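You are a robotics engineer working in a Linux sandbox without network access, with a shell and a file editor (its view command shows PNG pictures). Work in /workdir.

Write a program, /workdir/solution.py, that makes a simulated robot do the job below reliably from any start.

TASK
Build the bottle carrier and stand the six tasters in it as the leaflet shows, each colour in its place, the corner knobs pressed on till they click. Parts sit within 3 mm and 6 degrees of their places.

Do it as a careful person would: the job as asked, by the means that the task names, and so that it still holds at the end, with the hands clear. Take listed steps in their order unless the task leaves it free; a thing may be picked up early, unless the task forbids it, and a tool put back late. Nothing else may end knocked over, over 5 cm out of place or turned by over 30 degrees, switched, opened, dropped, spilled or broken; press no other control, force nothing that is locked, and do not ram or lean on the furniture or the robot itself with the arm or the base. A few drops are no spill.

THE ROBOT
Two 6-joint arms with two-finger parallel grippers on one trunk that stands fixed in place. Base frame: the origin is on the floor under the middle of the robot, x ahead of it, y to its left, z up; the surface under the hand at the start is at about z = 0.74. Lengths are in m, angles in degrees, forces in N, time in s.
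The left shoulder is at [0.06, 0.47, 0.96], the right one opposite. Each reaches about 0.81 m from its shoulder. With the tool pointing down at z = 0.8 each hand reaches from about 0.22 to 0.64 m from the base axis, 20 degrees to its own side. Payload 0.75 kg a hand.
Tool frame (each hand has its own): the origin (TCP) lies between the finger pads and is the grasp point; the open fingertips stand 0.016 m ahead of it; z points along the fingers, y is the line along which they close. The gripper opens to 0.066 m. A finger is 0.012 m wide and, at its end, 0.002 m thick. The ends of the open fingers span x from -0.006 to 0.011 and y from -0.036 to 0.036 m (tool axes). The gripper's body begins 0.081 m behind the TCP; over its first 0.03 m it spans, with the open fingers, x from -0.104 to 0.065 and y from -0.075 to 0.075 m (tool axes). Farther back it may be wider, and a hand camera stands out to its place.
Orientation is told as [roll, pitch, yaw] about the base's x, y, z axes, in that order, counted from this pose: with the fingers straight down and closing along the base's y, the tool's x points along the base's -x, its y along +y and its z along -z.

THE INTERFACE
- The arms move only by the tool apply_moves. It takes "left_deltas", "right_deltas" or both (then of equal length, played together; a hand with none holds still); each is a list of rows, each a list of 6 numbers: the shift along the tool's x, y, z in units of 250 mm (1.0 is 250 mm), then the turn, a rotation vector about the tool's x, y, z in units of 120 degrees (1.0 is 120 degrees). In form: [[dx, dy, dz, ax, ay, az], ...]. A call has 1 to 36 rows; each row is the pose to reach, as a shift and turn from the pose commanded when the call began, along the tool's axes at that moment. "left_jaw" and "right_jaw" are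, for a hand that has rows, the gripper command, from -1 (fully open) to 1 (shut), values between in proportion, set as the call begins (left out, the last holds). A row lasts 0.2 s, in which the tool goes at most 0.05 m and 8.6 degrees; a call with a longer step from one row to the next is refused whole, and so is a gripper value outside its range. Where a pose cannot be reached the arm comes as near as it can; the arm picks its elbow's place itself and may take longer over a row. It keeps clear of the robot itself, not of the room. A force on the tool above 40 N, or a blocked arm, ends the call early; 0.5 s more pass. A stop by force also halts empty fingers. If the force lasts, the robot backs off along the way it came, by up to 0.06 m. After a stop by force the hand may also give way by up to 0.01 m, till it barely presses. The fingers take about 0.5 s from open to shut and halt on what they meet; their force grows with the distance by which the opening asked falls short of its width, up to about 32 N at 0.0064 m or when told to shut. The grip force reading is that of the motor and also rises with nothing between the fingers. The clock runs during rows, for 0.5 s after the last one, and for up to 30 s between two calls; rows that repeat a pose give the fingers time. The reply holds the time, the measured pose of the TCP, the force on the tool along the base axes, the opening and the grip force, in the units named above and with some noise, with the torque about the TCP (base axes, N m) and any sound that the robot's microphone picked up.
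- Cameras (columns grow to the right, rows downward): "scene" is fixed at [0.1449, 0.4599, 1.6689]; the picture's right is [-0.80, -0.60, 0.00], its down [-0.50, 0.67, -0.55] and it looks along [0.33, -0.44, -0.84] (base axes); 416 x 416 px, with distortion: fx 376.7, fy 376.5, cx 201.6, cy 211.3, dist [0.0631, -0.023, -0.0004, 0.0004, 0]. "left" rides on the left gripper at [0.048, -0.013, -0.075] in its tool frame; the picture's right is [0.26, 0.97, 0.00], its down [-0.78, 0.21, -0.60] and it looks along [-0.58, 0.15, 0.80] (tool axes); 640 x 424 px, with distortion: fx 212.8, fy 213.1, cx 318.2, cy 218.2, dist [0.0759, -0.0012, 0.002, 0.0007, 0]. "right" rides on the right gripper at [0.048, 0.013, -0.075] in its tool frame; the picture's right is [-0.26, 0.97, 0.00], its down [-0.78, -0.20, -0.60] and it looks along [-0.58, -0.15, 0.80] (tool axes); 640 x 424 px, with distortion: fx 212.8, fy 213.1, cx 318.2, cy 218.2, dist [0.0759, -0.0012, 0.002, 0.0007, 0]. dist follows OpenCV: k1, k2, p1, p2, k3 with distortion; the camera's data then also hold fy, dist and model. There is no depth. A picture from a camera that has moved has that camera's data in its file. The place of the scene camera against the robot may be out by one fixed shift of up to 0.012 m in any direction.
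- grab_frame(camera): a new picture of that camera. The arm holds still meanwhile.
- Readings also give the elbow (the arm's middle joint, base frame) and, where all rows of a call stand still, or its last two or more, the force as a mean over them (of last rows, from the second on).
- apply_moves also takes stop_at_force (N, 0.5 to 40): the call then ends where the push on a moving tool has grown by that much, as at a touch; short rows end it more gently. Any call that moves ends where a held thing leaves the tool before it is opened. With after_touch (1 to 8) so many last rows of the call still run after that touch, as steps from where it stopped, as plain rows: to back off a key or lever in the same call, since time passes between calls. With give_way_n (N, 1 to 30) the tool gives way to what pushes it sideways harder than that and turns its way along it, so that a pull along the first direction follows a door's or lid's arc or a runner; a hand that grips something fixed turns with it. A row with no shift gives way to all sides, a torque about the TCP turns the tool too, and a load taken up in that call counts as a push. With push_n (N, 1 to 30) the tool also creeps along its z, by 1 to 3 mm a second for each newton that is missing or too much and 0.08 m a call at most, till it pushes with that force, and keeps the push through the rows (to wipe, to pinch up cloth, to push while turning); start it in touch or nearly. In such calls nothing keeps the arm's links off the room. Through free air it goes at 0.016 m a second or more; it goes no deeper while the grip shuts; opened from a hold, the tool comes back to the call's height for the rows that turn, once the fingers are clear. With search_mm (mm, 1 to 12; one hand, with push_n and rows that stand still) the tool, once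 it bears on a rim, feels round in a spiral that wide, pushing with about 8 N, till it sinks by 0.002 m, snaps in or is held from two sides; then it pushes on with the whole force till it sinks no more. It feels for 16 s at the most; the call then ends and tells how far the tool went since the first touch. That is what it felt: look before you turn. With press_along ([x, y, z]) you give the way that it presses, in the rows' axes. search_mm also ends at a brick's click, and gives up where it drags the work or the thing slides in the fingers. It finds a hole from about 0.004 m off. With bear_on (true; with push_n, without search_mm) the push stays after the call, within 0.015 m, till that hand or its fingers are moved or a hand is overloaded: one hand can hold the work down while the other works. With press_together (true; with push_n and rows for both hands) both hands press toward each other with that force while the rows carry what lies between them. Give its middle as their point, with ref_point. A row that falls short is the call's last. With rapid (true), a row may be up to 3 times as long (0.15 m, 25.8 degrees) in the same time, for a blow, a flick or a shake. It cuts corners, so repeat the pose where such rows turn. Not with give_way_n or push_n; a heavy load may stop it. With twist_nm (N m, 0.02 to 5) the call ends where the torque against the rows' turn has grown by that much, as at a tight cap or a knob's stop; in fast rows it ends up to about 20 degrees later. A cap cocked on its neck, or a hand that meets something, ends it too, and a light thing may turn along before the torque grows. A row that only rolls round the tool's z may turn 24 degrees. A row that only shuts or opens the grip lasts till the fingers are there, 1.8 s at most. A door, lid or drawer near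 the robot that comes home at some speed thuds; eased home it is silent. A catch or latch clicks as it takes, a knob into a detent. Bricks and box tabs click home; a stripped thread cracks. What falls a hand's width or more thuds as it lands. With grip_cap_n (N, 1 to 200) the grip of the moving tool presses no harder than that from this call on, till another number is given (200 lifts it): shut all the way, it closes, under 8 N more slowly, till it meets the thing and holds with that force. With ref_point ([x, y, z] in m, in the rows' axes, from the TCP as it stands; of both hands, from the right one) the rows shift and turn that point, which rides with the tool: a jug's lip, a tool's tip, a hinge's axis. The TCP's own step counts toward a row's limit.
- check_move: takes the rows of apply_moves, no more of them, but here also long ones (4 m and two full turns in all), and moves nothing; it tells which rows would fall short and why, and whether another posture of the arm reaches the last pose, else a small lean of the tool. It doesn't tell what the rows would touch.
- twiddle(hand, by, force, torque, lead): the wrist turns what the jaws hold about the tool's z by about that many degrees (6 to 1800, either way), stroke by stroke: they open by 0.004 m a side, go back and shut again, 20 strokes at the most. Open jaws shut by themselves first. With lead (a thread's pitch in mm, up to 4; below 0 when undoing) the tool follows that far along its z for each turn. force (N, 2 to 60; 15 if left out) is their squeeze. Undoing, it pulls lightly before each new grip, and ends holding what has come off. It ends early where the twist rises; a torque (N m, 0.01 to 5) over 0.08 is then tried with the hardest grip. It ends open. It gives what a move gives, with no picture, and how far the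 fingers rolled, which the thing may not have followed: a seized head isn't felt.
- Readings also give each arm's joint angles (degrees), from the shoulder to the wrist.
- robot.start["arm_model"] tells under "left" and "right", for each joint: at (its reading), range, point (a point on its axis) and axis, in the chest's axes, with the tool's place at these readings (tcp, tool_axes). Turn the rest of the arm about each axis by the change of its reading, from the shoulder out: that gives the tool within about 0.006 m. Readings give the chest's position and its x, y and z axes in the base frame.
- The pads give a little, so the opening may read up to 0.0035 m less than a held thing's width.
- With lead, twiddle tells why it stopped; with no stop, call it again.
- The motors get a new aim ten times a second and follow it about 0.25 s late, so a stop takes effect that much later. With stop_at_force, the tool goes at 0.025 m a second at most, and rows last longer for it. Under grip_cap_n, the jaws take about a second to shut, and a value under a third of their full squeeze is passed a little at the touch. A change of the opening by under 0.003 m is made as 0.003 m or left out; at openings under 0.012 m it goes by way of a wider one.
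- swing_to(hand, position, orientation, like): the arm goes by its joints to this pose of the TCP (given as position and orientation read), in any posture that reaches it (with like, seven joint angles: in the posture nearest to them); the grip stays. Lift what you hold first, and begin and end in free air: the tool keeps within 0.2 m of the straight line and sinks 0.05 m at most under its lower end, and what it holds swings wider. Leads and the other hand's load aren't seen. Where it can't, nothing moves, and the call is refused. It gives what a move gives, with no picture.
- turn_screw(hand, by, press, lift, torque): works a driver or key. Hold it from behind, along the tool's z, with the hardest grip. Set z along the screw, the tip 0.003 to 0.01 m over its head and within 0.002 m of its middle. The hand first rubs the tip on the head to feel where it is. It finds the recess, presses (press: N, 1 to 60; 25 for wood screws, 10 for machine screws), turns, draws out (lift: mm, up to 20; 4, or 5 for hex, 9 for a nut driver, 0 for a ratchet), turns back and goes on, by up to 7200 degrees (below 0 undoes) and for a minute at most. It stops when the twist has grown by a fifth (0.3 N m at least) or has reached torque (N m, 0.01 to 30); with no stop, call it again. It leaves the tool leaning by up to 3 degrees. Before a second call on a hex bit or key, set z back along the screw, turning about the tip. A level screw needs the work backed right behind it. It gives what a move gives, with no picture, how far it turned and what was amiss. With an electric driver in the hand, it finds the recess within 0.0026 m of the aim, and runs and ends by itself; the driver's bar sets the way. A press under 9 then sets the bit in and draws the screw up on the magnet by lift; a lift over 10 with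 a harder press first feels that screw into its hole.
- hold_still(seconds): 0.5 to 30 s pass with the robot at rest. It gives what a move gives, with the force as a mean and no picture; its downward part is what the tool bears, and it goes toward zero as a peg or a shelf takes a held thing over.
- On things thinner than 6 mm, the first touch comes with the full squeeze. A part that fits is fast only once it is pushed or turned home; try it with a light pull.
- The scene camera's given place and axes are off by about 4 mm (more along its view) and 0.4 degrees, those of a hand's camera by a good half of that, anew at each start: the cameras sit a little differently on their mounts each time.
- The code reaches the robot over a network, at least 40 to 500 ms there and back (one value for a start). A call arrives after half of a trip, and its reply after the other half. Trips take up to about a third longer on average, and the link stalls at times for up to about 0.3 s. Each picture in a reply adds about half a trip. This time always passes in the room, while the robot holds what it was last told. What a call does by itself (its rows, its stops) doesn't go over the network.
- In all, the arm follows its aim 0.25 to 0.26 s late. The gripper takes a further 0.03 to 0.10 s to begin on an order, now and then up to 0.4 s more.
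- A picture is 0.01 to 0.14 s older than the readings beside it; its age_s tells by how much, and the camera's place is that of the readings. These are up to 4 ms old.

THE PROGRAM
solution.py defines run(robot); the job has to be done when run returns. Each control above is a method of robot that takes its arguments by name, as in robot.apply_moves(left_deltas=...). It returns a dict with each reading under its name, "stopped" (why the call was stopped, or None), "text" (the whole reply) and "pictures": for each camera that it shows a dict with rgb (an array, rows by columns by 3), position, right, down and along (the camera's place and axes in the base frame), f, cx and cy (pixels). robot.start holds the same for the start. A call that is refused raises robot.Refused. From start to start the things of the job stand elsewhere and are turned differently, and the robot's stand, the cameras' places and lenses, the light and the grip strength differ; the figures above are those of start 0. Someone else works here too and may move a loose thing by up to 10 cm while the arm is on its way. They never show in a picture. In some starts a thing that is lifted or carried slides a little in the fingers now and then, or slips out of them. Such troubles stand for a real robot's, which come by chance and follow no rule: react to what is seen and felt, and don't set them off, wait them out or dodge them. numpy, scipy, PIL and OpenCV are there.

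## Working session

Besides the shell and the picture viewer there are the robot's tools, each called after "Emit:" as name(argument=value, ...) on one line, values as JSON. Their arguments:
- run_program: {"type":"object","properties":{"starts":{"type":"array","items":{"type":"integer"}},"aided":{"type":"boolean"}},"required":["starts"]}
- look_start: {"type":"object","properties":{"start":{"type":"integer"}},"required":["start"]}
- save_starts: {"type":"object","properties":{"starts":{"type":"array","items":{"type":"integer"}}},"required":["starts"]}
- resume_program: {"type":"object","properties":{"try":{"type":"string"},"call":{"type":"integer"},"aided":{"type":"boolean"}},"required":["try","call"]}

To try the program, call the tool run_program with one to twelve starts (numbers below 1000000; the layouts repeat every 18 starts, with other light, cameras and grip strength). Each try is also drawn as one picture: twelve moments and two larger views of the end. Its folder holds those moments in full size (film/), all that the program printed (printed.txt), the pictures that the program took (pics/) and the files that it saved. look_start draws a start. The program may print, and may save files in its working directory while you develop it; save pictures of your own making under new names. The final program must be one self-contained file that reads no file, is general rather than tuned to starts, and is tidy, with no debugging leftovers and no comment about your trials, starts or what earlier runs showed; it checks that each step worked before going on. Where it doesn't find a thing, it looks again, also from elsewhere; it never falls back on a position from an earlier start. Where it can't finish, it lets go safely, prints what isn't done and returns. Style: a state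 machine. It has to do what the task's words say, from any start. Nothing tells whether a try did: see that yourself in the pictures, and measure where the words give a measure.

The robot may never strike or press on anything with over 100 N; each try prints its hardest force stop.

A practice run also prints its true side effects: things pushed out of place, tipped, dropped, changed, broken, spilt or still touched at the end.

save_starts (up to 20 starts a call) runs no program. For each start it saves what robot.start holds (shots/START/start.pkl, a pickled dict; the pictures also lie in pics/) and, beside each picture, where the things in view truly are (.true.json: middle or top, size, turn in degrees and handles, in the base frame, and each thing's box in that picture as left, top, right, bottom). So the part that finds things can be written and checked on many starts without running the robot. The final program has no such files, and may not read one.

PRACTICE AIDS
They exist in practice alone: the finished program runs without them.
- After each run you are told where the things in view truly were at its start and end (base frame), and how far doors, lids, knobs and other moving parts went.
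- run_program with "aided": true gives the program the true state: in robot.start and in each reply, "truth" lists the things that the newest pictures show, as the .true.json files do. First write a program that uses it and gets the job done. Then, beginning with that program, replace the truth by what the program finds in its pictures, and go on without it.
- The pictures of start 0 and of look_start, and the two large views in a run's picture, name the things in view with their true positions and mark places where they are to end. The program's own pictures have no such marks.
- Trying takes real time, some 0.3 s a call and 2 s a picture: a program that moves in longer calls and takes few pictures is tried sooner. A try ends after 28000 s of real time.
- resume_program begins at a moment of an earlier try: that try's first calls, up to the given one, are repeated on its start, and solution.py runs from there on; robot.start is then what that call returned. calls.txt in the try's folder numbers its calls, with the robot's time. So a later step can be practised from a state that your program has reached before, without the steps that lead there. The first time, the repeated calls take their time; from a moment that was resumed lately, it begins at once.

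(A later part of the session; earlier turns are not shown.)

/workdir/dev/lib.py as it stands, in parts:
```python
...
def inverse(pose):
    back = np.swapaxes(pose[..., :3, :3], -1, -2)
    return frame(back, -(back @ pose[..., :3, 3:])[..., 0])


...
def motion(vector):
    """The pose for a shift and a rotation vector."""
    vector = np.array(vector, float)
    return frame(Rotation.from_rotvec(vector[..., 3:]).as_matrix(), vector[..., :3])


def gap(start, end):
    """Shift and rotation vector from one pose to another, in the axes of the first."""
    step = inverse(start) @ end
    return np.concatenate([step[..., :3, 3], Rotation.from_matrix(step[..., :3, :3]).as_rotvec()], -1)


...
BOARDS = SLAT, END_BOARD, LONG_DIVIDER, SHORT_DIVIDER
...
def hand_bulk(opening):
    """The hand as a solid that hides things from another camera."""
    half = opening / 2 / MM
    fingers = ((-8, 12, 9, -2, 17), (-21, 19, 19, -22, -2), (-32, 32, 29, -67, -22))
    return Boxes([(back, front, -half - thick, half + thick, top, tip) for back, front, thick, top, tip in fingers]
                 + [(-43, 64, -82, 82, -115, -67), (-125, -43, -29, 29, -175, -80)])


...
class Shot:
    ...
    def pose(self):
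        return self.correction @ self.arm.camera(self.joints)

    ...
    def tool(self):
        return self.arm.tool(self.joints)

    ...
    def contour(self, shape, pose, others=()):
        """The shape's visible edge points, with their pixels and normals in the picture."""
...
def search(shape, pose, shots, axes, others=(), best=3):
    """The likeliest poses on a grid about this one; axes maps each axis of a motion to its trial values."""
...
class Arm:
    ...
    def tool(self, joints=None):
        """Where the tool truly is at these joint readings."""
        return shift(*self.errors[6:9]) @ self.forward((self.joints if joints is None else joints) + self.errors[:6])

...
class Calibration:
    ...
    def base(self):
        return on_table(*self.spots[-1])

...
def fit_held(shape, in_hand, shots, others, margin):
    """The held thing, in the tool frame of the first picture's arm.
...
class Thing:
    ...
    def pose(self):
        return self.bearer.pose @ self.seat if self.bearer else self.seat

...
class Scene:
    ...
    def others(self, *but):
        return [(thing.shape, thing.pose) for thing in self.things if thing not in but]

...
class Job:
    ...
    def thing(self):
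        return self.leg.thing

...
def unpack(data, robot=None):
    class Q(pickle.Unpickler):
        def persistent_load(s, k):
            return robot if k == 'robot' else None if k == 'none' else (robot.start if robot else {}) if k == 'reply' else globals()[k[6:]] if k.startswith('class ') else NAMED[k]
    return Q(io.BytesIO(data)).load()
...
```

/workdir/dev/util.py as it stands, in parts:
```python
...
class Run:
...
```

View /workdir/runs/043_start44/film.png

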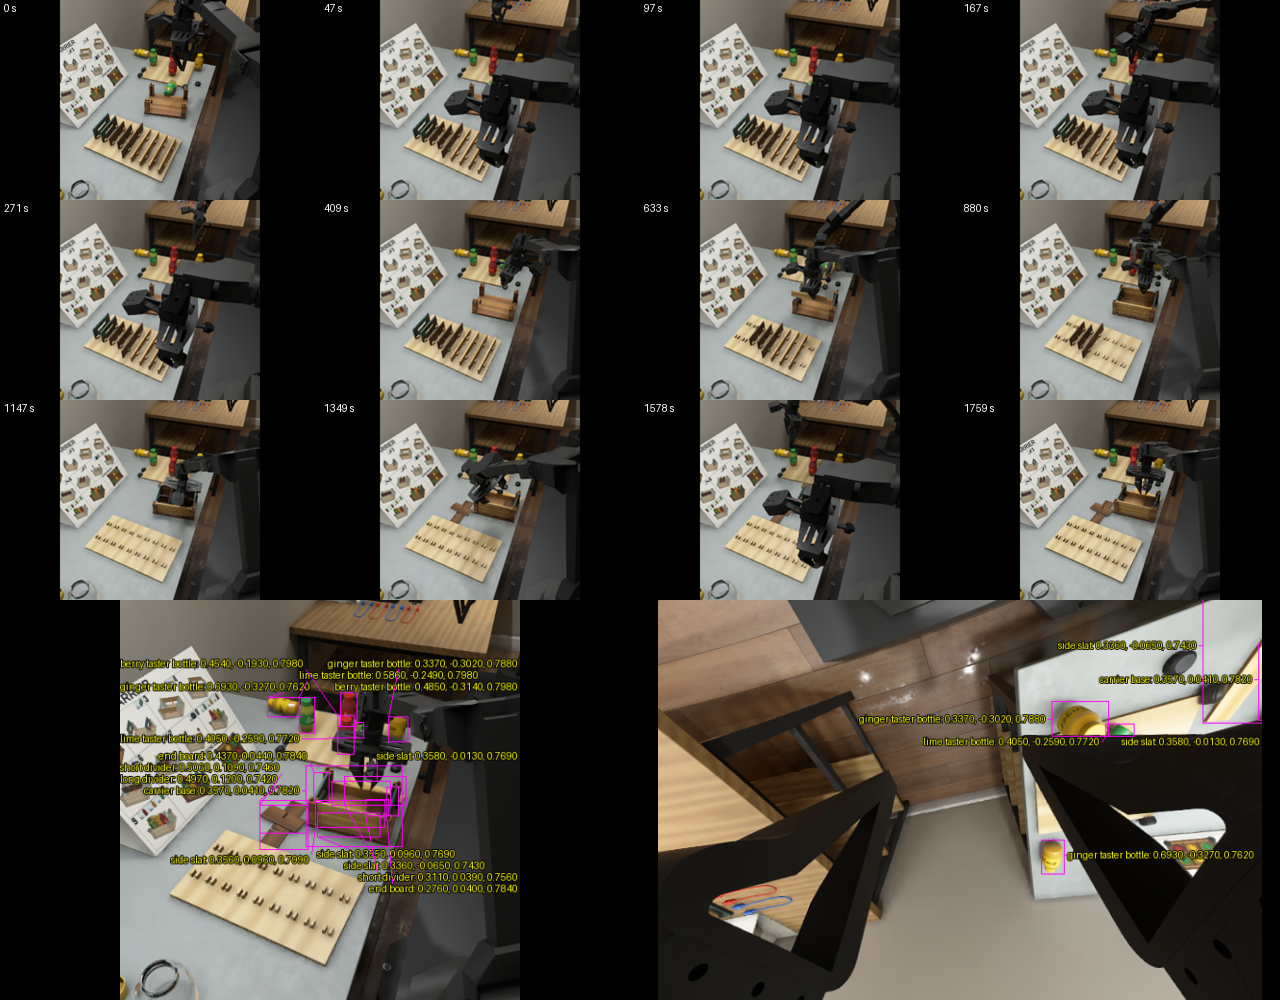

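```bash
cd /workdir/dev; sed -n 120,280p src/60_finding.py; cat obs.py
```

```text
    rough = [fit(BOTTLE.plain, guess @ turn(X, flip), masks, ROUND, (10, 6, 4), others).pose
             for flip in ((0,) if upright(guess) else (0, np.pi))]
    return best_of(fit(BOTTLE, pose @ shift(z=slip), views, ROUND, (4, 3, 2), others)
                   for pose, slip in product(rough, span(4 * MM, 4 * MM)))


def colour_of(pose, shots):
    """The name of the bottle at this pose, by its colour; None if too little of it has one."""
    points = carry(pose, rings((12, -10), (12, 5), (6, 40)))
    most, colour = max((share(shots, colour, points).mean(), colour) for colour in ("red", "yellow", "green"))
    return f"{colour} bottle" if most > 0.1 and share(shots, "vivid", points).mean() > 0.5 else None


def find_bottles(shots, others, count):
    """Fits of the likeliest bottles that are not among the other things."""
    step = 6 * MM
    grid = table_grid(step, np.arange(0, 0.125, step), 0.3)
    evidence = share(shots, "vivid", grid) ** 2
    core = rings((15, -30), (15, -15), (15, 0), (15, 14), (7, 28), (7, 42))
    shell = rings((30, -25), (30, 5), (22, 42), (8, -55), (8, 57))
    found, taken, others = [], list(others), list(others)
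    for _ in range(count + 3):
        if len(found) == count:
            break
        for shape, pose in taken:
            evidence[shape.clearance(carry(inverse(pose), grid)) < step] = 0
        smooth = ndimage.uniform_filter(evidence, 3)
        middles, trials = grid[smooth >= 0.75 * smooth.max()], []
        for axis in axes_at(0, 68, 90, 102, step=15):
            within, around = (ndimage.map_coordinates(
                evidence, ((middles[:, None] + carry(along(axis, 0 * UP), points) - grid[0, 0, 0]) / step).T,
                order=1).mean(0) for points in (core, shell))
            merit = within - 0.6 * around
            trials.append((merit.max(), along(axis, middles[merit.argmax()])))
        guess = max(trials, key=lambda trial: trial[0])[1]
        bottle = fit_bottle(guess, shots, others)
        taken = [(BOTTLE, guess), (BOTTLE, bottle.pose)]
        if bottle.score > 0.45 and colour_of(bottle.pose, shots):
            found.append(bottle)
            others.append((BOTTLE, bottle.pose))
    return found


def open_views(shots, shape, pose, others, count):
    """The clearest of the pictures in which none of the other things hides the shape's middle."""
    views = [shot for shot in shots if not hidden(pose[None, :3, 3], shot.pose[:3, 3], others)[0]]
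    return clearest(views or shots, shape, pose, count)


def hover(shape, pose, others):
    """How far the shape is from touching the table or one of the other things."""
    points = carry(pose, shape.skin)
    return min([points[:, 2].min() - TABLE]
               + [other.clearance(carry(inverse(place), points)).min() for other, place in others])


def right_side_up(pose, shots):
    """From 1, where all pictures show a knob's hole on the side that this pose has it on, to -1, where none does."""
    votes = []
    for shot in shots:
        facing = unit(shot.pose[:3, 3] - pose[:3, 3]) @ pose[:3, Z]
        face = np.sign(facing) * KNOB.half[Z] / MM
        light, shown = shot.sample(shot.light, carry(pose, rings((1, face), (8, face))))
        if shown.all() and abs(facing) > 0.4:
            votes.append(np.sign(facing * (light[:6].mean() - 0.55 * np.median(light[6:].mean(1)))))
    return np.mean(votes) if votes else 0


def fit_knob(guess, shots, others):
    """A knob near the guess, however it lies."""
    middle = guess[:3, 3]
    near = [(shape, pose) for shape, pose in others if shape.clearance(carry(inverse(pose), middle[None])) < 0.04]
    views = open_views(shots, KNOB, frame(position=middle), [other for other in others if other[0] is not TRAY], 6)
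    masks = [shot.only("dark") for shot in views]
    middle = fit(KNOB.plain, frame(position=middle), masks, spread(10, 0.01), (10, 6)).pose[:3, 3]

    def merit(found):
        return found.score + 0.06 * right_side_up(found.pose, views) - 40 * abs(hover(KNOB, found.pose, near))

    rough = [fit(KNOB.plain, along(axis, middle), masks, spread(10, (4, 4, 0.01)), (6, 4))
             for axis in axes_at(0, 35, 90, step=30)]
    rough = sorted((fit(KNOB, found.pose, views, ROUND, (4, 3)) for found in rough), key=merit)
    flips = turn(X, np.array([0, np.pi]))
    flat = [fit(KNOB, shift(*middle) @ flip, views, spread(5, (1, 1, 0.01)), (5, 4, 3, 2), near) for flip in flips]
    aslant = [fit(KNOB, found.pose @ flip, views, ROUND, (3, 2, 2), near) for found in rough[-3:] for flip in flips]
    return max([fit(KNOB, guess, views, ROUND, (5, 3, 2, 2), near), *flat, *aslant], key=merit)


def find_knobs(shots, others, outline, count):
    """Fits of the likeliest knobs that are not among the other things."""
    grid = table_grid(3 * MM, np.arange(8, 24, 5) * MM, 0.3)
    dark = share(shots, "dark", grid, unless="vivid")
    merit = ndimage.uniform_filter(dark, (7, 7, 1)) - 0.8 * ndimage.uniform_filter(dark, (17, 17, 1))
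    merit[inside(outline, grid) < 0] = 0
    found = []
    for middle in grid[tuple(peaks(merit, 7, count + 8).T)]:
        known = others + [(KNOB, knob.pose) for knob in found]
        if len(found) < count and all(shape.clearance(carry(inverse(pose), middle[None]))[0] > 3 * MM
                                      for shape, pose in known if shape is not TRAY):
            knob = fit_knob(frame(position=middle), shots, others)
            if knob.score > 0.5:
                found.append(knob)
    return found


def refit(shape, pose, shots, doubt, others=(), enough=0.7):
    """A thing that should be near the pose; it is sought a little farther where it doesn't show clearly there."""
    found = fit(shape, pose, shots, doubt, (5, 3, 2, 2), others)
    if found.score < enough:
        axes = {X: span(10 * MM, MM), Y: span(10 * MM, MM), 5: span(min(1.5 * doubt[5], 6 * DEG), DEG)}
        found = best_of([found] + [fit(shape, guess, shots, doubt, others=others)
                                   for guess in search(shape, pose, shots, axes, others)])
    return found


def find_moved(shape, pose, shots, others):
    """A thing that has been pushed along the table from the pose."""
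    axes = {X: span(0.12, 4 * MM), Y: span(0.12, 4 * MM)}
    guesses = [search(shape, pose @ turn(Z, yaw), shots, axes, best=1)[0] for yaw in span(42 * DEG, 3 * DEG)]
    return best_of(fit(shape, guess, shots, FLAT, (6, 4, 2, 2), others) for guess in guesses)


def find_seated(shape, seat, shots, others):
    """A part in its place; it counts as sitting higher only where that fits better."""
    doubt = spread((0.6, 0.6, 4), (0.7, 3, 0.5)) if shape in BOARDS else spread((2, 2, 4), (2, 2, 0.01))
    axes = {Z: np.arange(3, 62) * MM, 4: span(15 * DEG * (shape in BOARDS), DEG)}
    seated, *higher = (fit(shape, pose, shots, doubt, (3, 2, 2), others)
                       for pose in (seat, *search(shape, seat, shots, axes, others, 4)))
    if shape is BOTTLE:
        seated = fit(shape, seat, shots, spread((4, 4, 0.3), (0.1, 0.1, 0.01)), (7, 5, 3, 2, 2), others)
    return best_of(higher) if best_of(higher).score > seated.score + 0.04 else seated


def between_pads(pose):
    """The nearest pose, in the tool frame, in which a thing's middle plane is that of the fingers."""
    return shift(pose[X, 3], 0, pose[Z, 3]) @ turn(Y, np.arctan2(-pose[X, Z], -pose[Z, Z])) @ DOWN


def fit_held(shape, in_hand, shots, others, margin):
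    """The held thing, in the tool frame of the first picture's arm.

    It counts as having slid or pivoted where that fits better by the margin.
    """
    tool = shots[0].tool
    pads, held = tool @ PAD, Group([(shape, inverse(PAD) @ between_pads(in_hand))])
    doubt = spread((3, 0.15, 5), (0.3, 6, 0.15)) if shape in BOARDS else spread((3, 0.4, 5), (2, 6, 0.01))
    if len(shots) > 1:
        still = fit(held, pads, shots, np.minimum(doubt, spread(1, 1)), (3, 2, 2), others)
        axes = {X: span(8 * MM, 2 * MM), Z: span(16 * MM, MM), 4: span(24 * DEG, DEG)}
        rough = search(held, pads, shots[1:], axes, others, 4)
    else:
        still = fit(held, pads, shots, np.minimum(doubt, spread(0.1, 0.05)), (2,), others)
        rough = sorted((fit(held, shift(z=-slide) @ pads @ turn(Y, pivot), shots, doubt, (4,), others, pads)
                        for slide, pivot in product((0, 5 * MM, 10 * MM), span(15 * DEG, 3 * DEG))), key=merit_of)
        rough = [found.pose for found in rough[-6:]]
    found = best_of(fit(held, pose, shots, doubt, (3, 2, 2), others, pads) for pose in rough)
    if found.score < still.score + margin:
        if len(shots) == 1:
            return still._replace(pose=in_hand)
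        found = still
    return found._replace(pose=inverse(tool) @ found.pose @ held.members[0][1])
# obs.py run start pics... : overlays of carrier and held thing (hand view, and side view if any)
from util import *
R=Run(int(sys.argv[1]),int(sys.argv[2]),final=False); ims=[]
for i in map(int,sys.argv[3:]):
    s=R[i]
    if i in R.log.get('obs',{}):
        job=unpack(R.log['obs'][i]); S=job.scene; held=(job.thing.shape,s.tool@job.in_hand)
        im=view(s,[(BASE,S.base.pose),held],z=1,others=[held]+S.others(S.base,job.thing))
        if getattr(job,'watcher',None):
            cv2.putText(im,str(i),(5,20),0,.7,(0,255,255),2); ims.append(im)
            w=R[i+1]; w.correction=S.base.pose@inverse(S.base.pose@motion(job.side_score[1])); w.screens=[(HAND_BULK,s.tool)]
            im=view(w,[(BASE,S.base.pose),held],z=2,others=[held]+S.others(S.base,job.thing),crop=(640,424))
    else: im=view(s)
    cv2.putText(im,str(i),(5,20),0,.7,(0,255,255),2); ims.append(im)
save(ims,2)
```

```bash
cd /workdir/dev; export OMP_NUM_THREADS=1; sed -i 's/HAND_BULK/hand_bulk(job.leg.grip.width)/' obs.py; python obs.py 43 44 178 180 183 191
```

```text
(no output)
```

View /workdir/v/a.png

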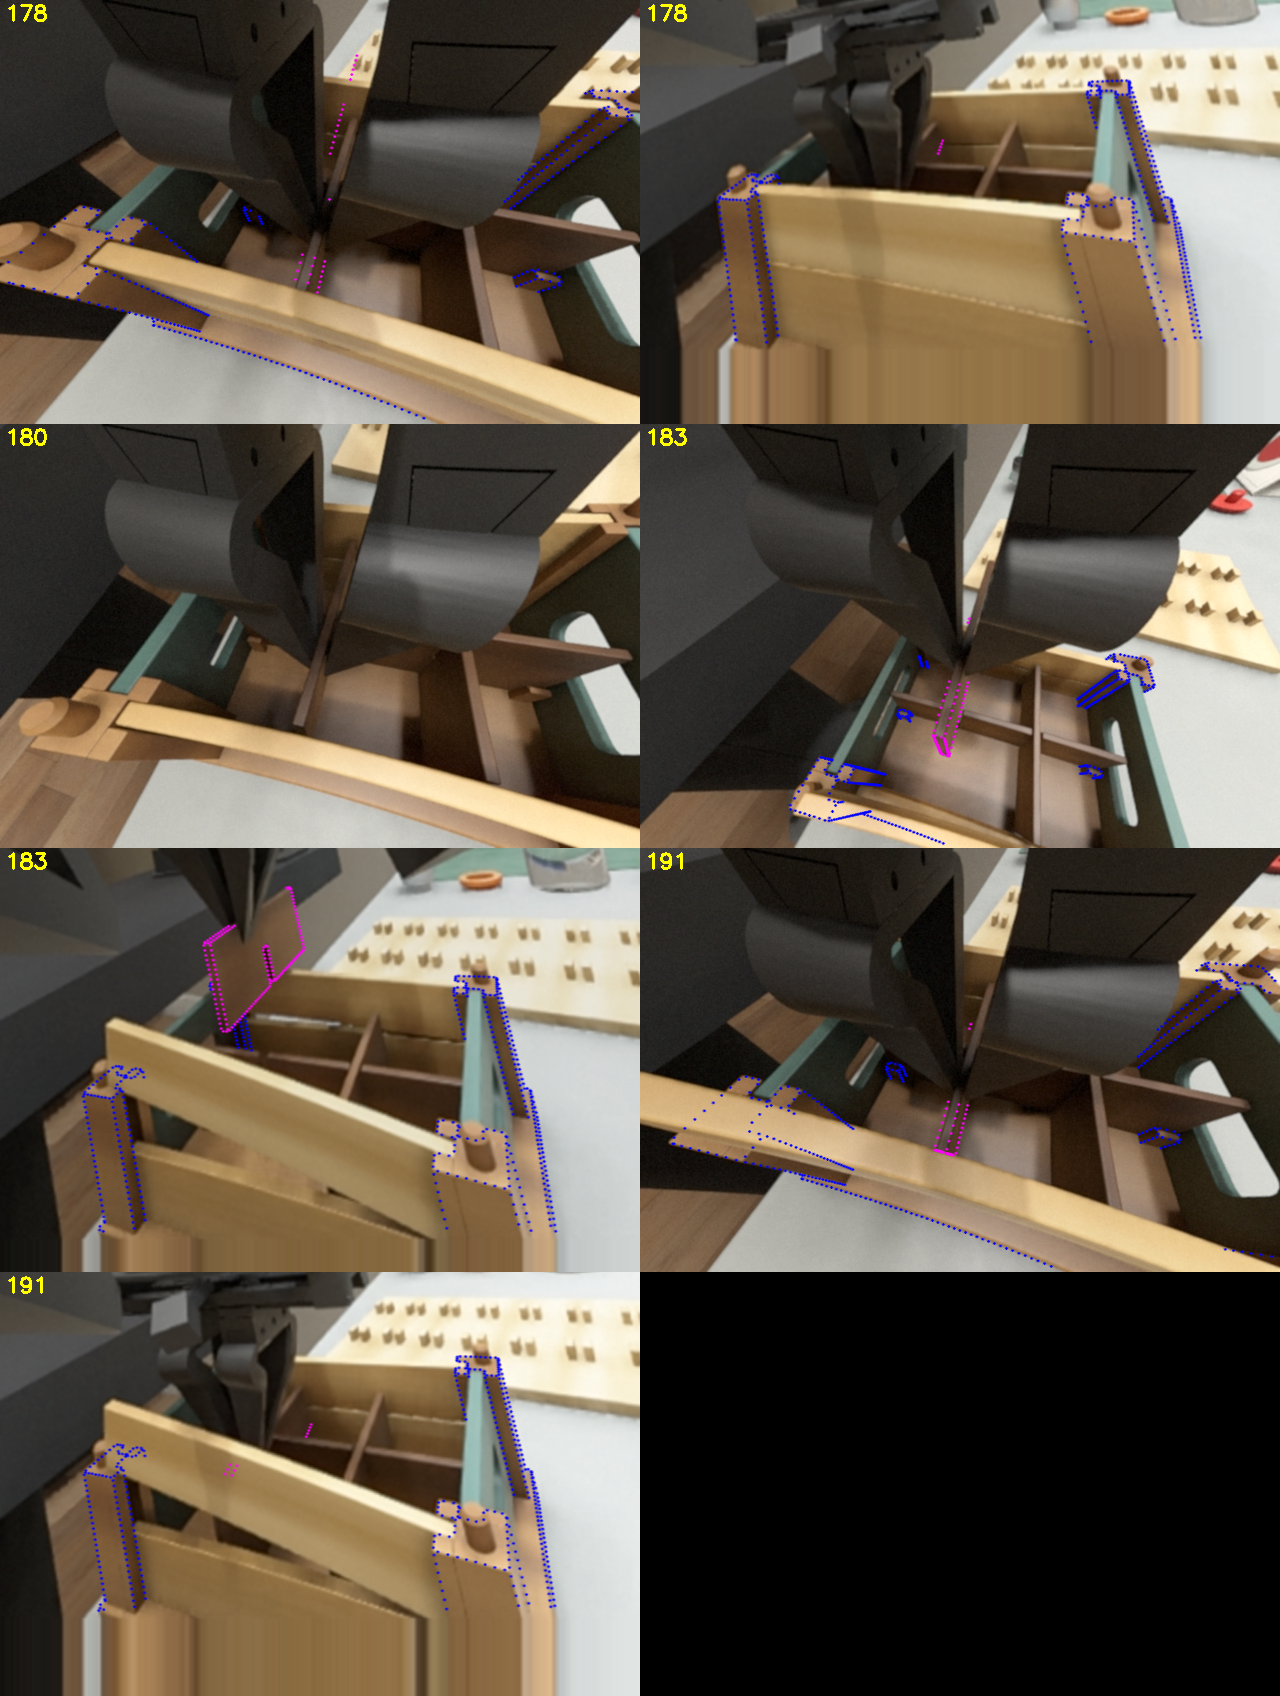

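```bash
cd /workdir/dev; cat > moved.py <<'EOF'
import re,glob,sys
for d in sorted(glob.glob('/workdir/runs/0*')):
    n=int(d.split('/')[-1][:3])
    if n<int(sys.argv[1]): continue
    try: L=open(d+'/said.txt').read().splitlines()
    except: continue
    st=''
    for l in L:
        if l.startswith('['): st=' '.join(l.strip('[]').split()[1:-1])
        elif re.search(r'H\d\.\d\d \[',l) and not st.startswith('inspect'):
            m=re.search(r'(pic\d+) n\d+ \[(.*?)\] (W\S+)?.*(H\S+ \[.*?\]) F (\S+) ?(.*)',l)
            print(d.split('/')[-1].replace('_start','/'),st,m[1],'z',m[2].split()[2],m[3],m[4],m[5],m[6])
EOF
python moved.py 36
```

```text
036/22 dip slat l pic95 z 23.9 None H0.78 [-0.3 -1.2  1.9] 0.1 T dz2 t1
036/23 dip end board l pic116 z 38.4 None H0.71 [-0.2 -2.   2.2] -0.1 T dz3 t2
036/23 lower end board l pic126 z -3.7 None H0.75 [ 1.  -4.2  1. ] 5.9 T dz3 t0
036/23 dip slat l pic133 z 50.6 None H0.78 [-0.4 -1.7  2.7] -1.3 T dz1 t1
036/23 lower slat l pic138 z 4.4 None H0.76 [-0.3  0.2  2.4] -2.2 T dz1 t3
036/23 dip slat l pic148 z 58.6 None H0.78 [ 1.   3.7 -5.5] 2.0 T dz0 t4
036/23 dip slat l pic152 z 47.4 None H0.79 [ 0.8  3.1 -6.6] 3.6 T dz4 t10
036/23 dip slat l pic157 z 53.5 None H0.64 [-0.3 -0.5  3.6] -0.6 T dz0 t1
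036/23 dip slat l pic161 z 54.8 None H0.60 [-0.1 -1.5  4.4] 0.9 T dz1 t1
036/23 dip slat l pic164 z 63.2 None H0.69 [ 0.2  1.2 -2.2] 3.6 T dz-1 t1
036/23 dip slat l pic167 z 55.8 None H0.67 [ 0.3  1.3 -4. ] -0.8 T dz0 t4
036/23 dip slat l pic183 z 25.3 None H0.77 [ 0.7  1.1 -3.3] 0.9 T dz-0 t4
036/23 dip slat l pic199 z 28.5 None H0.83 [ 0.9  3.1 -1.9] 0.0 T dz1 t1
036/23 dip slat l pic206 z 29.8 None H0.89 [-0.1  1.1 -1.4] 0.6 T dz-1 t1
036/23 dip slat l pic210 z 26.5 None H0.77 [ 0.2  2.1 -2.1] 0.3 T dz-2 t1
036/23 aim slat l pic212 z 34.1 None H0.70 [-0.5 -5.   5.4] -2.8 T dz5 t1
036/23 dip slat l pic218 z 22.7 None H0.63 [-0.4 -1.8  2. ] 0.3 T dz4 t3
036/23 dip slat l pic219 z 10.7 None H0.69 [-0.1 -2.7  1.1] 0.1 T dz9 t9
036/23 lower slat l pic220 z 12.5 None H0.82 [ 0.4  5.7 -7.9] 6.3 T dz3 t12
036/23 lower slat l pic222 z 13.4 None H0.72 [ 2.2  5.  -8.8] 8.8 T dz2 t12
036/25 dip slat l pic90 z 47.1 None H0.81 [ 0.4 -5.1 -0.5] 0.8 T dz6 t8
036/25 dip slat l pic91 z 41. None H0.82 [ 1.8  3.5 -7.5] -1.6 T dz6 t12
036/26 dip end board l pic53 z 56.4 None H0.76 [ 2.7  0.1 -8.7] 3.8 T dz-2 t8
036/26 aim slat l pic91 z 42.4 None H0.97 [ 0.4  1.1 -1.2] -1.3 T dz1 t2
036/29 dip slat l pic131 z 55.4 None H0.82 [ 0.2  1.1 -2.1] 0.2 T dz2 t3
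036/29 aim slat l pic133 z 68.8 None H0.80 [-1.2 -4.   5. ] -2.0 T dz5 t2
036/29 aim slat l pic135 z 74.9 None H0.81 [ 0.7  2.3 -2.7] -1.7 T dz1 t4
036/29 aim slat l pic137 z 70.7 None H0.78 [-0.5 -2.8  3.2] -1.9 T dz3 t2
036/29 aim slat l pic139 z 69.9 None H0.80 [-0.8 -3.1  3.9] -0.9 T dz3 t2
036/29 dip slat l pic142 z 55.5 None H0.83 [ 0.1  1.4 -4.7] 0.7 T dz1 t5
036/29 lower slat l pic147 z 0.7 None H0.71 [0.1 0.  2.2] 4.7 T dz-0 t0
036/29 dip slat l pic155 z 4.1 None H0.74 [-1.2 -3.3  5.2] -1.0 T dz4 t0
036/29 lower slat l pic156 z 2. None H0.76 [-0.4  1.7 -1. ] 1.8 T dz1 t1
036/29 aim slat l pic162 z 36.5 None H0.70 [ 0.5 -4.   3.9] -2.4 T dz-4 t7
036/29 aim slat l pic164 z 39. None H0.85 [-0.5 -3.4  3.2] -1.9 T dz0 t3
036/29 lower slat l pic171 z -1. None H0.72 [-1.1 -0.9  1.2] -0.3 T dz3 t2
037/21 lower end board l pic68 z -1. W0.84 H0.67 [-1.2 -1.5  0.7] 5.1 T dz3 t0
037/21 lower slat l pic82 z -1.1 W0.82 H0.83 [ 0.  -2.2  0.3] 1.1 T dz2 t0
037/21 dip slat l pic92 z 53. W0.88 H0.89 [-0.4  1.8 -4.5] -0.9 T dz2 t4
037/21 dip slat l pic98 z 52.9 W0.87 H0.82 [ 0.2  1.3 -1.7] 0.4 T dz1 t2
037/21 dip slat l pic146 z 23.1 W0.85 H0.81 [-0.   2.9 -3.4] -0.8 T dz-1 t3
037/21 lower long divider l pic164 z 16.1 W0.89 H0.50 [-0.7  2.3 -0.1] 18.1 T dz1 t2
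037/23 dip end board l pic50 z 51.9 W0.91 H0.82 [ 2.2 -0.7 -0.5] -0.8 T dz-1 t1
037/23 lower end board l pic54 z -1.9 W0.89 H0.69 [-6.1 -2.4  5.8] 4.1 T dz2 t0
037/23 lower end board l pic68 z -0.1 W0.87 H0.75 [ 5.2 -0.1 -0.7] 0.3 T dz-1 t0
037/25 dip end board l pic107 z 58.2 W0.89 H0.82 [ 0.4  0.6 -1.9] 5.3 T dz-0 t3
037/25 dip slat l pic165 z 54.9 W0.84 H0.88 [-0.1  0.5 -1.7] 0.0 T dz-1 t1
037/25 aim slat l pic177 z 64.9 W0.75 H0.87 [ 0.1 -1.5  2.7] -2.1 T dz-1 t3
037/25 dip slat l pic211 z 20.6 W0.84 H0.89 [-0.  -1.2  3.9] -1.1 T dz-1 t4
037/25 aim short divider l pic251 z 66. W0.84 H0.64 [-0.4 -2.   3.8] -2.2 T dz0 t3
037/29 dip slat l pic133 z 23.3 W0.90 H0.93 [ 0.2  0.6 -4. ] -1.2 T dz0 t4
038/30 dip end board l pic118 z 52.2 W0.72 H0.72 [ 0.7 -0.3 -1.9] -0.4 T dz1 t3
038/31 lower slat l pic124 z -0.3 W0.78 H0.83 [-1.5 -0.5  1. ] 3.5 T dz0 t1
038/31 lower red bottle r pic216 z -3.6 None H0.84 [ 1.1 -3.9 -0.7] -0.3 T dz3 t0
038/31 lower yellow bottle r pic225 z 2.6 None H0.94 [ 1.7  0.5 -2.5] 2.0 T dz-3 t1
038/31 lower yellow bottle r pic229 z 1.9 None H0.91 [ 1.2 -0.7 -1.6] 1.3 T dz-2 t1
038/31 dip green bottle r pic238 z 51.9 None H0.96 [-0.7  0.1  0.8] -0.9 T dz2 t2
038/37 dip slat l pic110 z 22. W0.82 H0.92 [ 0.   0.5 -2.1] -1.0 T dz-1 t2
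038/37 dip slat l pic136 z 21.4 W0.81 H0.84 [ 0.3 -0.9  1.4] -1.0 T dz-1 t1
038/38 lower red bottle r pic284 z 2.8 None H0.57 [-2.2  0.4  2.6] 2.1 T dz-2 t4
038/38 dip yellow bottle r pic296 z 44.7 None H0.57 [ 1.7 -0.7 -2.7] -1.5 T dz1 t2
038/38 lower yellow bottle r pic325 z 2.1 None H0.70 [ 1.5 -0.1 -1.9] 0.9 T dz-2 t0
038/38 lower yellow bottle r pic327 z 2. None H0.71 [ 1.5 -0.3 -1.9] -0.6 T dz-1 t0
038/38 lower red bottle r pic338 z 2.9 None H0.68 [ 1.8  0.1 -2.4] 0.2 T dz-3 t1
038/38 lower red bottle r pic340 z 0.3 None H0.72 [ 1.4 -2.3 -1.6] 0.4 T dz-1 t1
038/42 aim slat l pic80 z 64.8 W0.77 H0.86 [ 0.1 -2.5  3.9] -1.7 T dz1 t3
038/42 lower slat l pic90 z 1.5 W0.77 H0.73 [1.8 0.6 2.7] 1.7 T dz-1 t0
038/42 dip slat l pic108 z 53.8 W0.87 H0.86 [-0.2  0.7 -3. ] -0.1 T dz1 t3
038/42 dip slat l pic140 z 22.8 W0.91 H0.81 [-0.1  2.5 -4.5] -1.8 T dz-0 t4
038/42 dip slat l pic146 z 25.6 W0.91 H0.88 [-0.   2.7 -5.3] 1.3 T dz0 t5
038/42 dip slat l pic152 z 24.7 W0.90 H0.88 [-0.   2.7 -5.4] 1.6 T dz0 t5
038/42 dip slat l pic158 z 25.4 W0.88 H0.90 [-0.5  1.9 -5.3] -1.4 T dz1 t5
038/42 dip slat l pic164 z 25.2 W0.88 H0.92 [ 0.1  1.3 -2.5] -0.1 T dz1 t2
038/42 dip knob r pic233 z 5.8 None H0.72 [-0.9  1.6 -4. ] -0.8 
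038/42 dip green bottle r pic265 z 47.5 None H0.79 [ 1.9  0.1 -2.7] -3.7 T dz-3 t1
038/42 lower green bottle r pic269 z 2.9 None H0.82 [ 0.4 -0.4  0.1] 2.4 T dz-2 t1
039/32 dip slat l pic126 z 19.9 W0.93 H0.76 [-0.   0.6 -2.3] -0.2 T dz-1 t2
039/32 lower yellow bottle r pic255 z 1.7 None H0.83 [ 1.1 -0.1 -1.6] 2.7 T dz-1 t0
039/33 lower short divider l pic152 z -1.1 W0.90 H0.77 [ 0.1 -1.2 -2.6] 3.1 T dz1 t1
039/33 dip yellow bottle r pic224 z 46.5 None H0.88 [-0.8  0.5  0.9] -2.1 T dz-2 t2
039/33 lower yellow bottle r pic226 z 2.9 None H0.91 [ 1.3  0.6 -1.9] 1.2 T dz-2 t0
039/33 lower red bottle r pic253 z 3.6 None H0.87 [ 0.8  2.8 -1.8] -1.1 T dz-2 t1
039/34 lower slat l pic94 z 4.2 W0.87 H0.66 [-0.   3.7  1.2] 2.2 T dz-4 t0
039/34 lower slat l pic96 z 5.5 W0.85 H0.85 [ 0.  -3.6 -0.3] -1.1 T dz-1 t1
039/34 dip slat l pic122 z 22.6 W0.85 H0.87 [-0.1  0.5 -2.2] -1.6 T dz-1 t2
039/35 lower slat l pic131 z 1.4 W0.85 H0.73 [-0.   0.2  2.5] 2.6 T dz-1 t0
039/35 dip red bottle r pic310 z 41.4 None H0.88 [-0.6 -0.3  0.7] -2.6 T dz2 t2
039/35 dip green bottle r pic328 z 50.4 None H0.89 [-1.8  0.2  2.2] -1.8 T dz2 t1
039/39 lower slat l pic143 z -1.4 W0.78 H0.71 [ 1.  -1.3 -1. ] 3.3 T dz2 t0
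040/41 lower slat l pic167 z -0.7 W0.84 H0.84 [ 2.3 -1.2  0.3] 4.7 T dz1 t0
040/41 lower short divider l pic227 z 0. W0.92 H0.62 [ 0.5 -0.9 -3.3] 1.4 T dz1 t0
040/41 lower red bottle r pic302 z 0.1 W0.76 H0.56 [-0.2 -1.4  1.7] -0.2 T dz1 t1
040/41 lower yellow bottle l pic324 z 1.5 None H0.65 [ 1.2 -0.6 -1.8] -2.5 T dz-0 t1
040/43 lower end board l pic74 z -0.1 W0.83 H0.83 [-5.7 -0.4  0.5] 1.4 T dz1 t1
040/43 lower short divider l pic195 z 0.1 W0.88 H0.68 [-0.6  0.1 -2.8] 0.1 T dz1 t1
040/43 aim knob r pic220 z 13.7 None H0.98 [ 1.8 -4.  -4.2] -1.0 
040/43 lower yellow bottle r pic287 z 0.8 W0.79 H0.73 [-0.3 -1.6  0.4] -4.2 T dz1 t2
040/43 dip green bottle r pic307 z 49. W0.78 H0.77 [-0.   0.4  0. ] -3.9 T dz-1 t2
040/43 aim red bottle r pic337 z 72.9 W0.70 H0.83 [ 0.2  1.6 -0.2] -4.8 T dz-3 t1
040/43 lower red bottle r pic349 z 1. W0.72 H0.77 [ 0.8 -1.4 -2.4] 0.2 T dz-2 t1
040/43 lower green bottle r pic363 z 6.8 W0.78 H0.73 [ 2.6 -2.2 -4.3] -1.5 T dz-0 t0
040/48 dip slat l pic187 z 52.5 W0.87 H0.96 [ 0.   0.5 -2.9] -0.6 T dz1 t3
040/48 dip slat l pic215 z 23.2 W0.83 H0.90 [-0.2  1.9 -5. ] -1.1 T dz1 t5
040/54 dip end board l pic68 z 56.2 W0.92 H0.75 [-0.9  0.4  5.2] -0.3 T dz-0 t5
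040/56 lower end board l pic79 z -4.4 W0.77 H0.85 [ 0.1 -4.8 -0.5] 2.5 T dz5 t0
040/56 aim slat l pic87 z 72.4 W0.78 H0.94 [ 0.2  1.5 -1.1] -2.5 T dz-1 t2
040/56 aim slat l pic133 z 40.9 W0.71 H0.85 [-0.3  1.  -1.2] -1.0 T dz-2 t2
040/56 lower red bottle r pic245 z 1.4 W0.85 H0.72 [ 2.2 -0.  -3. ] 2.9 T dz-1 t0
040/56 lower green bottle r pic281 z 1.5 W0.76 H0.70 [-0.7 -2.2  0.5] -2.0 T dz1 t1
040/56 lower green bottle r pic303 z 5.3 W0.73 H0.45 [ 0.9  1.1 -2.7] -1.6 T dz-1 t1
041/45 dip end board l pic48 z 52.5 W0.88 H0.81 [-1.   0.5  3.4] 1.5 T dz-1 t3
041/45 aim slat l pic76 z 68.6 W0.84 H0.90 [-0.  -1.6  2.2] -1.8 T dz0 t2
041/45 dip knob r pic182 z 3.9 None H0.61 [-1.2  2.8 -3.9] 0.5 
041/45 lower red bottle r pic220 z -1.4 None H0.84 [ 0.7 -2.3 -1.7] -0.1 T dz1 t0
041/45 lower green bottle l pic254 z 13.3 None H0.73 [-1.4 -0.9  0.9] -2.4 T dz0 t1
041/46 dip end board l pic48 z 52.2 W0.91 H0.74 [-1.3  0.6  4.9] -1.2 T dz-1 t5
041/46 dip end board l pic68 z 57.7 W0.90 H0.85 [-0.6  0.4  2. ] 3.5 T dz0 t4
041/46 dip slat l pic132 z 26.2 W0.81 H0.73 [-1.4 -6.   1. ] 6.6 T dz-1 t1
041/46 lower short divider l pic170 z -1.3 W0.88 H0.61 [ 3.2 -2.1  2.5] 4.8 T dz2 t0
041/61 aim knob r pic195 z 4.4 None H0.94 [ 1.6 -3.4 -4.5] -2.7 
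041/61 lower red bottle r pic296 z -1.5 None H0.88 [ 2.5 -3.9 -2.8] -1.4 T dz1 t1
041/61 lower green bottle r pic316 z 0.1 None H0.92 [ 1.2 -2.1 -1.3] -0.4 T dz-1 t0
041/66 dip end board l pic62 z 56.3 W0.79 H0.83 [ 3.5  0.4 -6.1] 5.8 T dz-1 t6
041/66 dip slat l pic110 z 54.2 W0.89 H0.90 [-0.   1.2 -4. ] -0.3 T dz1 t4
041/66 lower slat l pic120 z -0.8 W0.92 H0.69 [ 1.8 -0.4 -1.5] 3.1 T dz2 t0
041/66 dip slat l pic144 z 23.4 W0.85 H0.92 [-0.   1.2 -3.1] -0.4 T dz1 t4
041/66 lower red bottle l pic354 z 3.5 None H0.93 [0.2 2.5 0.4] 2.4 T dz-3 t1
041/66 lower yellow bottle r pic410 z 0.8 None H0.55 [ 1.7 -0.5 -2.3] -2.5 T dz-1 t0
041/70 lower slat l pic80 z -0.5 W0.81 H0.85 [-6.7 -1.5 -0.1] 2.3 T dz1 t0
041/70 dip slat l pic114 z 24.3 W0.86 H0.88 [-0.3  1.6 -4.4] 1.4 T dz-1 t4
041/70 dip slat l pic128 z 3.8 W0.81 H0.84 [ 3.5 -0.2  0.3] -0.5 T dz1 t0
041/70 lower slat l pic130 z 0.6 W0.87 H0.79 [-2.5 -0.3  1.2] 0.7 T dz0 t0
041/70 dip slat l pic140 z 26.2 W0.72 H0.90 [-0.4  2.1 -5.7] 0.8 T dz0 t5
041/70 lower slat l pic152 z 0.2 W0.87 H0.84 [ 3.2 -1.4  0.3] 6.4 T dz3 t1
041/70 dip short divider l pic196 z 34.9 W0.72 H0.59 [-1.  -2.9 -4.3] -1.1 T dz1 t0
041/70 lower short divider l pic198 z -0.3 W0.88 H0.84 [ 1.7  1.8 -0.1] 0.3 T dz1 t0
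041/70 insert green bottle r pic313 z 38.1 W0.83 H0.79 [-0.9  1.5 -0.4] -3.2 T dz-2 t0
041/70 lower green bottle r pic319 z 2.1 None H0.87 [ 3.5 -0.8 -4.5] -3.2 T dz-1 t1
041/70 lower green bottle r pic320 z 12.9 None H0.96 [-2.7 -2.9  4.5] -3.1 T dz2 t3
043/40 lower slat l pic88 z 3.7 W0.88 H0.79 [-0.   2.8  0.5] 3.6 T dz-3 t0
043/40 lower slat l pic90 z 2.5 W0.85 H0.85 [ 0.1 -3.7  0.5] -3.2 T dz1 t1
043/40 lower slat l pic92 z 3.7 W0.86 H0.79 [-0.1  3.4  0.6] 3.0 T dz-3 t0
043/40 lower slat l pic94 z 2.2 W0.86 H0.81 [ 0.2 -3.4  0.2] -3.3 T dz1 t0
043/44 dip end board l pic56 z 35.7 W0.92 H0.79 [ 1.7 -1.9  0.8] -2.3 T dz-1 t2
043/44 lower short divider l pic178 z 18.6 W0.94 H0.35 [  2.5  17.6 -18. ] 2.4 T dz-17 t0
043/44 lower short divider l pic191 z 12.3 W0.77 H0.61 [  5.5  12.  -10.8] 0.7 T dz-12 t0
043/57 aim knob r pic199 z 16.4 None H0.73 [-1.2  3.1 -2. ] -0.9 
043/57 aim knob r pic210 z 23.4 None H0.83 [ 1.8  6.2 -7.5] 0.8 
043/57 centre green bottle l pic318 z 3.1 None H0.61 [ 1.  -0.7 -2.3] -2.6 T dz-0 t1
043/57 centre green bottle l pic321 z 3.5 None H0.63 [ 1.7  0.2 -2.3] -2.8 T dz-1 t1
```

```bash
cd /workdir/dev; export OMP_NUM_THREADS=1; cat > t_held.py <<'EOF'
from util import *
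import re
def cases(n,st):
    R=Run(n,st,final=False); state=''; prev=None
    for l in open(R.d+'/said.txt'):
        if l.startswith('['): state=l.split()[1]
        m=re.match(r'\s+pic(\d+) n',l)
        if not m: continue
        k=int(m[1]); job=unpack(R.log['obs'][k])
        if state in('lower','dip','aim') and job.thing.shape in BOARDS and job.watcher and re.search(r'H\d\.\d\d \[',l): yield R,state,k,job,prev,l
        prev=job.in_hand
for n,st in [tuple(map(int,a.split('/'))) for a in sys.argv[1:]]:
    for R,state,k,job,prev,l in cases(n,st):
        S=job.scene; s,w=R[k],R[k+1]; w.correction=S.base.pose@inverse(S.base.pose@motion(job.side_score[1])); w.screens=[(hand_bulk(job.leg.grip.width),s.tool)]
        O=S.others(job.thing); sh=job.thing.shape
        a=fit_held(sh,prev,[s,w],O,9); b=fit_held(sh,prev,[s,w],O,-9)
        print(n,st,state,job.thing.name,k,'side',len(w.contour(sh,s.tool@prev,O)[0]),'still %.2f %d'%(a.score,a.count),'found %.2f %d'%(b.score,b.count),'d %.2f'%(b.score-a.score),(gap(a.pose,b.pose)*U)[[0,2,4]].round(1),l[l.index('T dz'):].strip() if 'T dz' in l else '',flush=True)
EOF
(python t_held.py 43/44 43/40 41/70 41/66 41/46 > /tmp/a.txt 2>&1 &); python t_held.py 41/45 40/41 40/43 40/48 40/54 40/56; sleep 15; cat /tmp/a.txt
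```

```text
41 45 dip end board 48 side 121 still 0.77 196 found 0.87 226 d 0.10 [-0.2  0.3  1.7] T dz-1 t3
41 45 aim slat 76 side 172 still 0.71 242 found 0.91 242 d 0.20 [ 0.  -1.3  1.4] T dz0 t2
40 41 lower slat 167 side 134 still 0.66 164 found 0.84 109 d 0.18 [ 2.3 -1.   0.5] T dz1 t0
40 41 lower short divider 227 side 10 still 0.37 29 found 0.62 23 d 0.25 [ 0.5 -0.7 -3.2] T dz1 t0
40 43 lower end board 74 side 71 still 0.77 70 found 0.83 57 d 0.06 [-5.3  0.   0. ] T dz1 t1
40 43 lower short divider 195 side 80 still 0.55 99 found 0.71 71 d 0.17 [-0.5 -1.  -2.4] T dz1 t1
40 48 dip slat 187 side 131 still 0.73 187 found 0.95 189 d 0.23 [-0.1 -0.  -0.8] T dz1 t3
40 48 dip slat 215 side 130 still 0.46 186 found 0.90 196 d 0.45 [-0.2  1.6 -3.9] T dz1 t5
40 54 dip end board 68 side 128 still 0.57 230 found 0.75 248 d 0.18 [-0.6  0.6  3.9] T dz-0 t5
40 56 lower end board 79 side 34 still 0.71 58 found 0.84 49 d 0.12 [-0.  -4.1 -0.9] T dz5 t0
40 56 aim slat 87 side 168 still 0.81 244 found 0.94 246 d 0.12 [-0.   0.9 -1. ] T dz-1 t2
40 56 aim slat 133 side 172 still 0.75 252 found 0.83 252 d 0.08 [-0.1  1.  -1. ] T dz-2 t2
43 44 dip end board 56 side 111 still 0.62 188 found 0.79 210 d 0.17 [ 1.6 -0.2 -0.1] T dz-1 t2
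43 44 lower short divider 178 side 7 still 0.23 26 found 0.26 39 d 0.04 [  3.1  15.4 -18.4] T dz-17 t0
43 44 lower short divider 191 side 19 still 0.35 46 found 0.60 71 d 0.24 [  5.4  11.9 -10.8] T dz-12 t0
43 40 lower slat 88 side 90 still 0.74 146 found 0.78 135 d 0.04 [-0.   3.4  0.4] T dz-3 t0
43 40 lower slat 90 side 92 still 0.39 134 found 0.85 145 d 0.46 [ 0.1 -3.5  0.2] T dz1 t1
43 40 lower slat 92 side 99 still 0.66 145 found 0.78 133 d 0.12 [-0.1  3.9  0.6] T dz-3 t0
43 40 lower slat 94 side 92 still 0.45 134 found 0.82 145 d 0.37 [ 0.2 -3.4  0. ] T dz1 t0
41 70 lower slat 80 side 99 still 0.71 146 found 0.84 107 d 0.13 [-6.7 -1.  -0.5] T dz1 t0
41 70 dip slat 114 side 153 still 0.54 214 found 0.88 228 d 0.34 [-0.2  1.3 -3.4] T dz-1 t4
41 70 dip slat 128 side 121 still 0.79 174 found 0.84 180 d 0.05 [ 3.5 -0.1  0.2] T dz1 t0
41 70 lower slat 130 side 115 still 0.75 138 found 0.79 143 d 0.04 [-2.7  0.3  0.9] T dz0 t0
41 70 dip slat 140 side 167 still 0.45 227 found 0.90 233 d 0.45 [-0.1  2.3 -4.2] T dz0 t5
41 70 lower slat 152 side 142 still 0.68 197 found 0.84 197 d 0.16 [ 3.4 -0.8  0.7] T dz3 t1
41 70 dip short divider 196 side 162 still 0.52 215 found 0.58 195 d 0.06 [-0.9 -2.6 -4.3] T dz1 t0
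41 70 lower short divider 198 side 46 still 0.57 69 found 0.83 93 d 0.26 [0.8 1.9 0. ] T dz1 t0
41 66 dip end board 62 side 147 still 0.51 221 found 0.85 215 d 0.34 [ 2.8  0.7 -4.8] T dz-1 t6
41 66 dip slat 110 side 136 still 0.58 197 found 0.90 203 d 0.33 [-0.1  1.  -2.2] T dz1 t4
41 66 lower slat 120 side 20 still 0.58 52 found 0.69 52 d 0.11 [ 2.4 -0.4 -1.3] T dz2 t0
41 66 dip slat 144 side 137 still 0.62 198 found 0.92 200 d 0.30 [ 0.1  1.1 -2.1] T dz1 t4
41 46 dip end board 48 side 126 still 0.53 199 found 0.75 229 d 0.23 [-0.9  0.4  4. ] T dz-1 t5
41 46 dip end board 68 side 127 still 0.87 204 found 0.87 229 d 0.00 [-0.1 -0.3  1.1] T dz0 t4
41 46 dip slat 132 side 172 still 0.46 236 found 0.72 232 d 0.26 [-1.4 -5.7  1.2] T dz-1 t1
41 46 lower short divider 170 side 4 still 0.52 22 found 0.61 26 d 0.09 [ 3.4 -2.1  2.4] T dz2 t0
```

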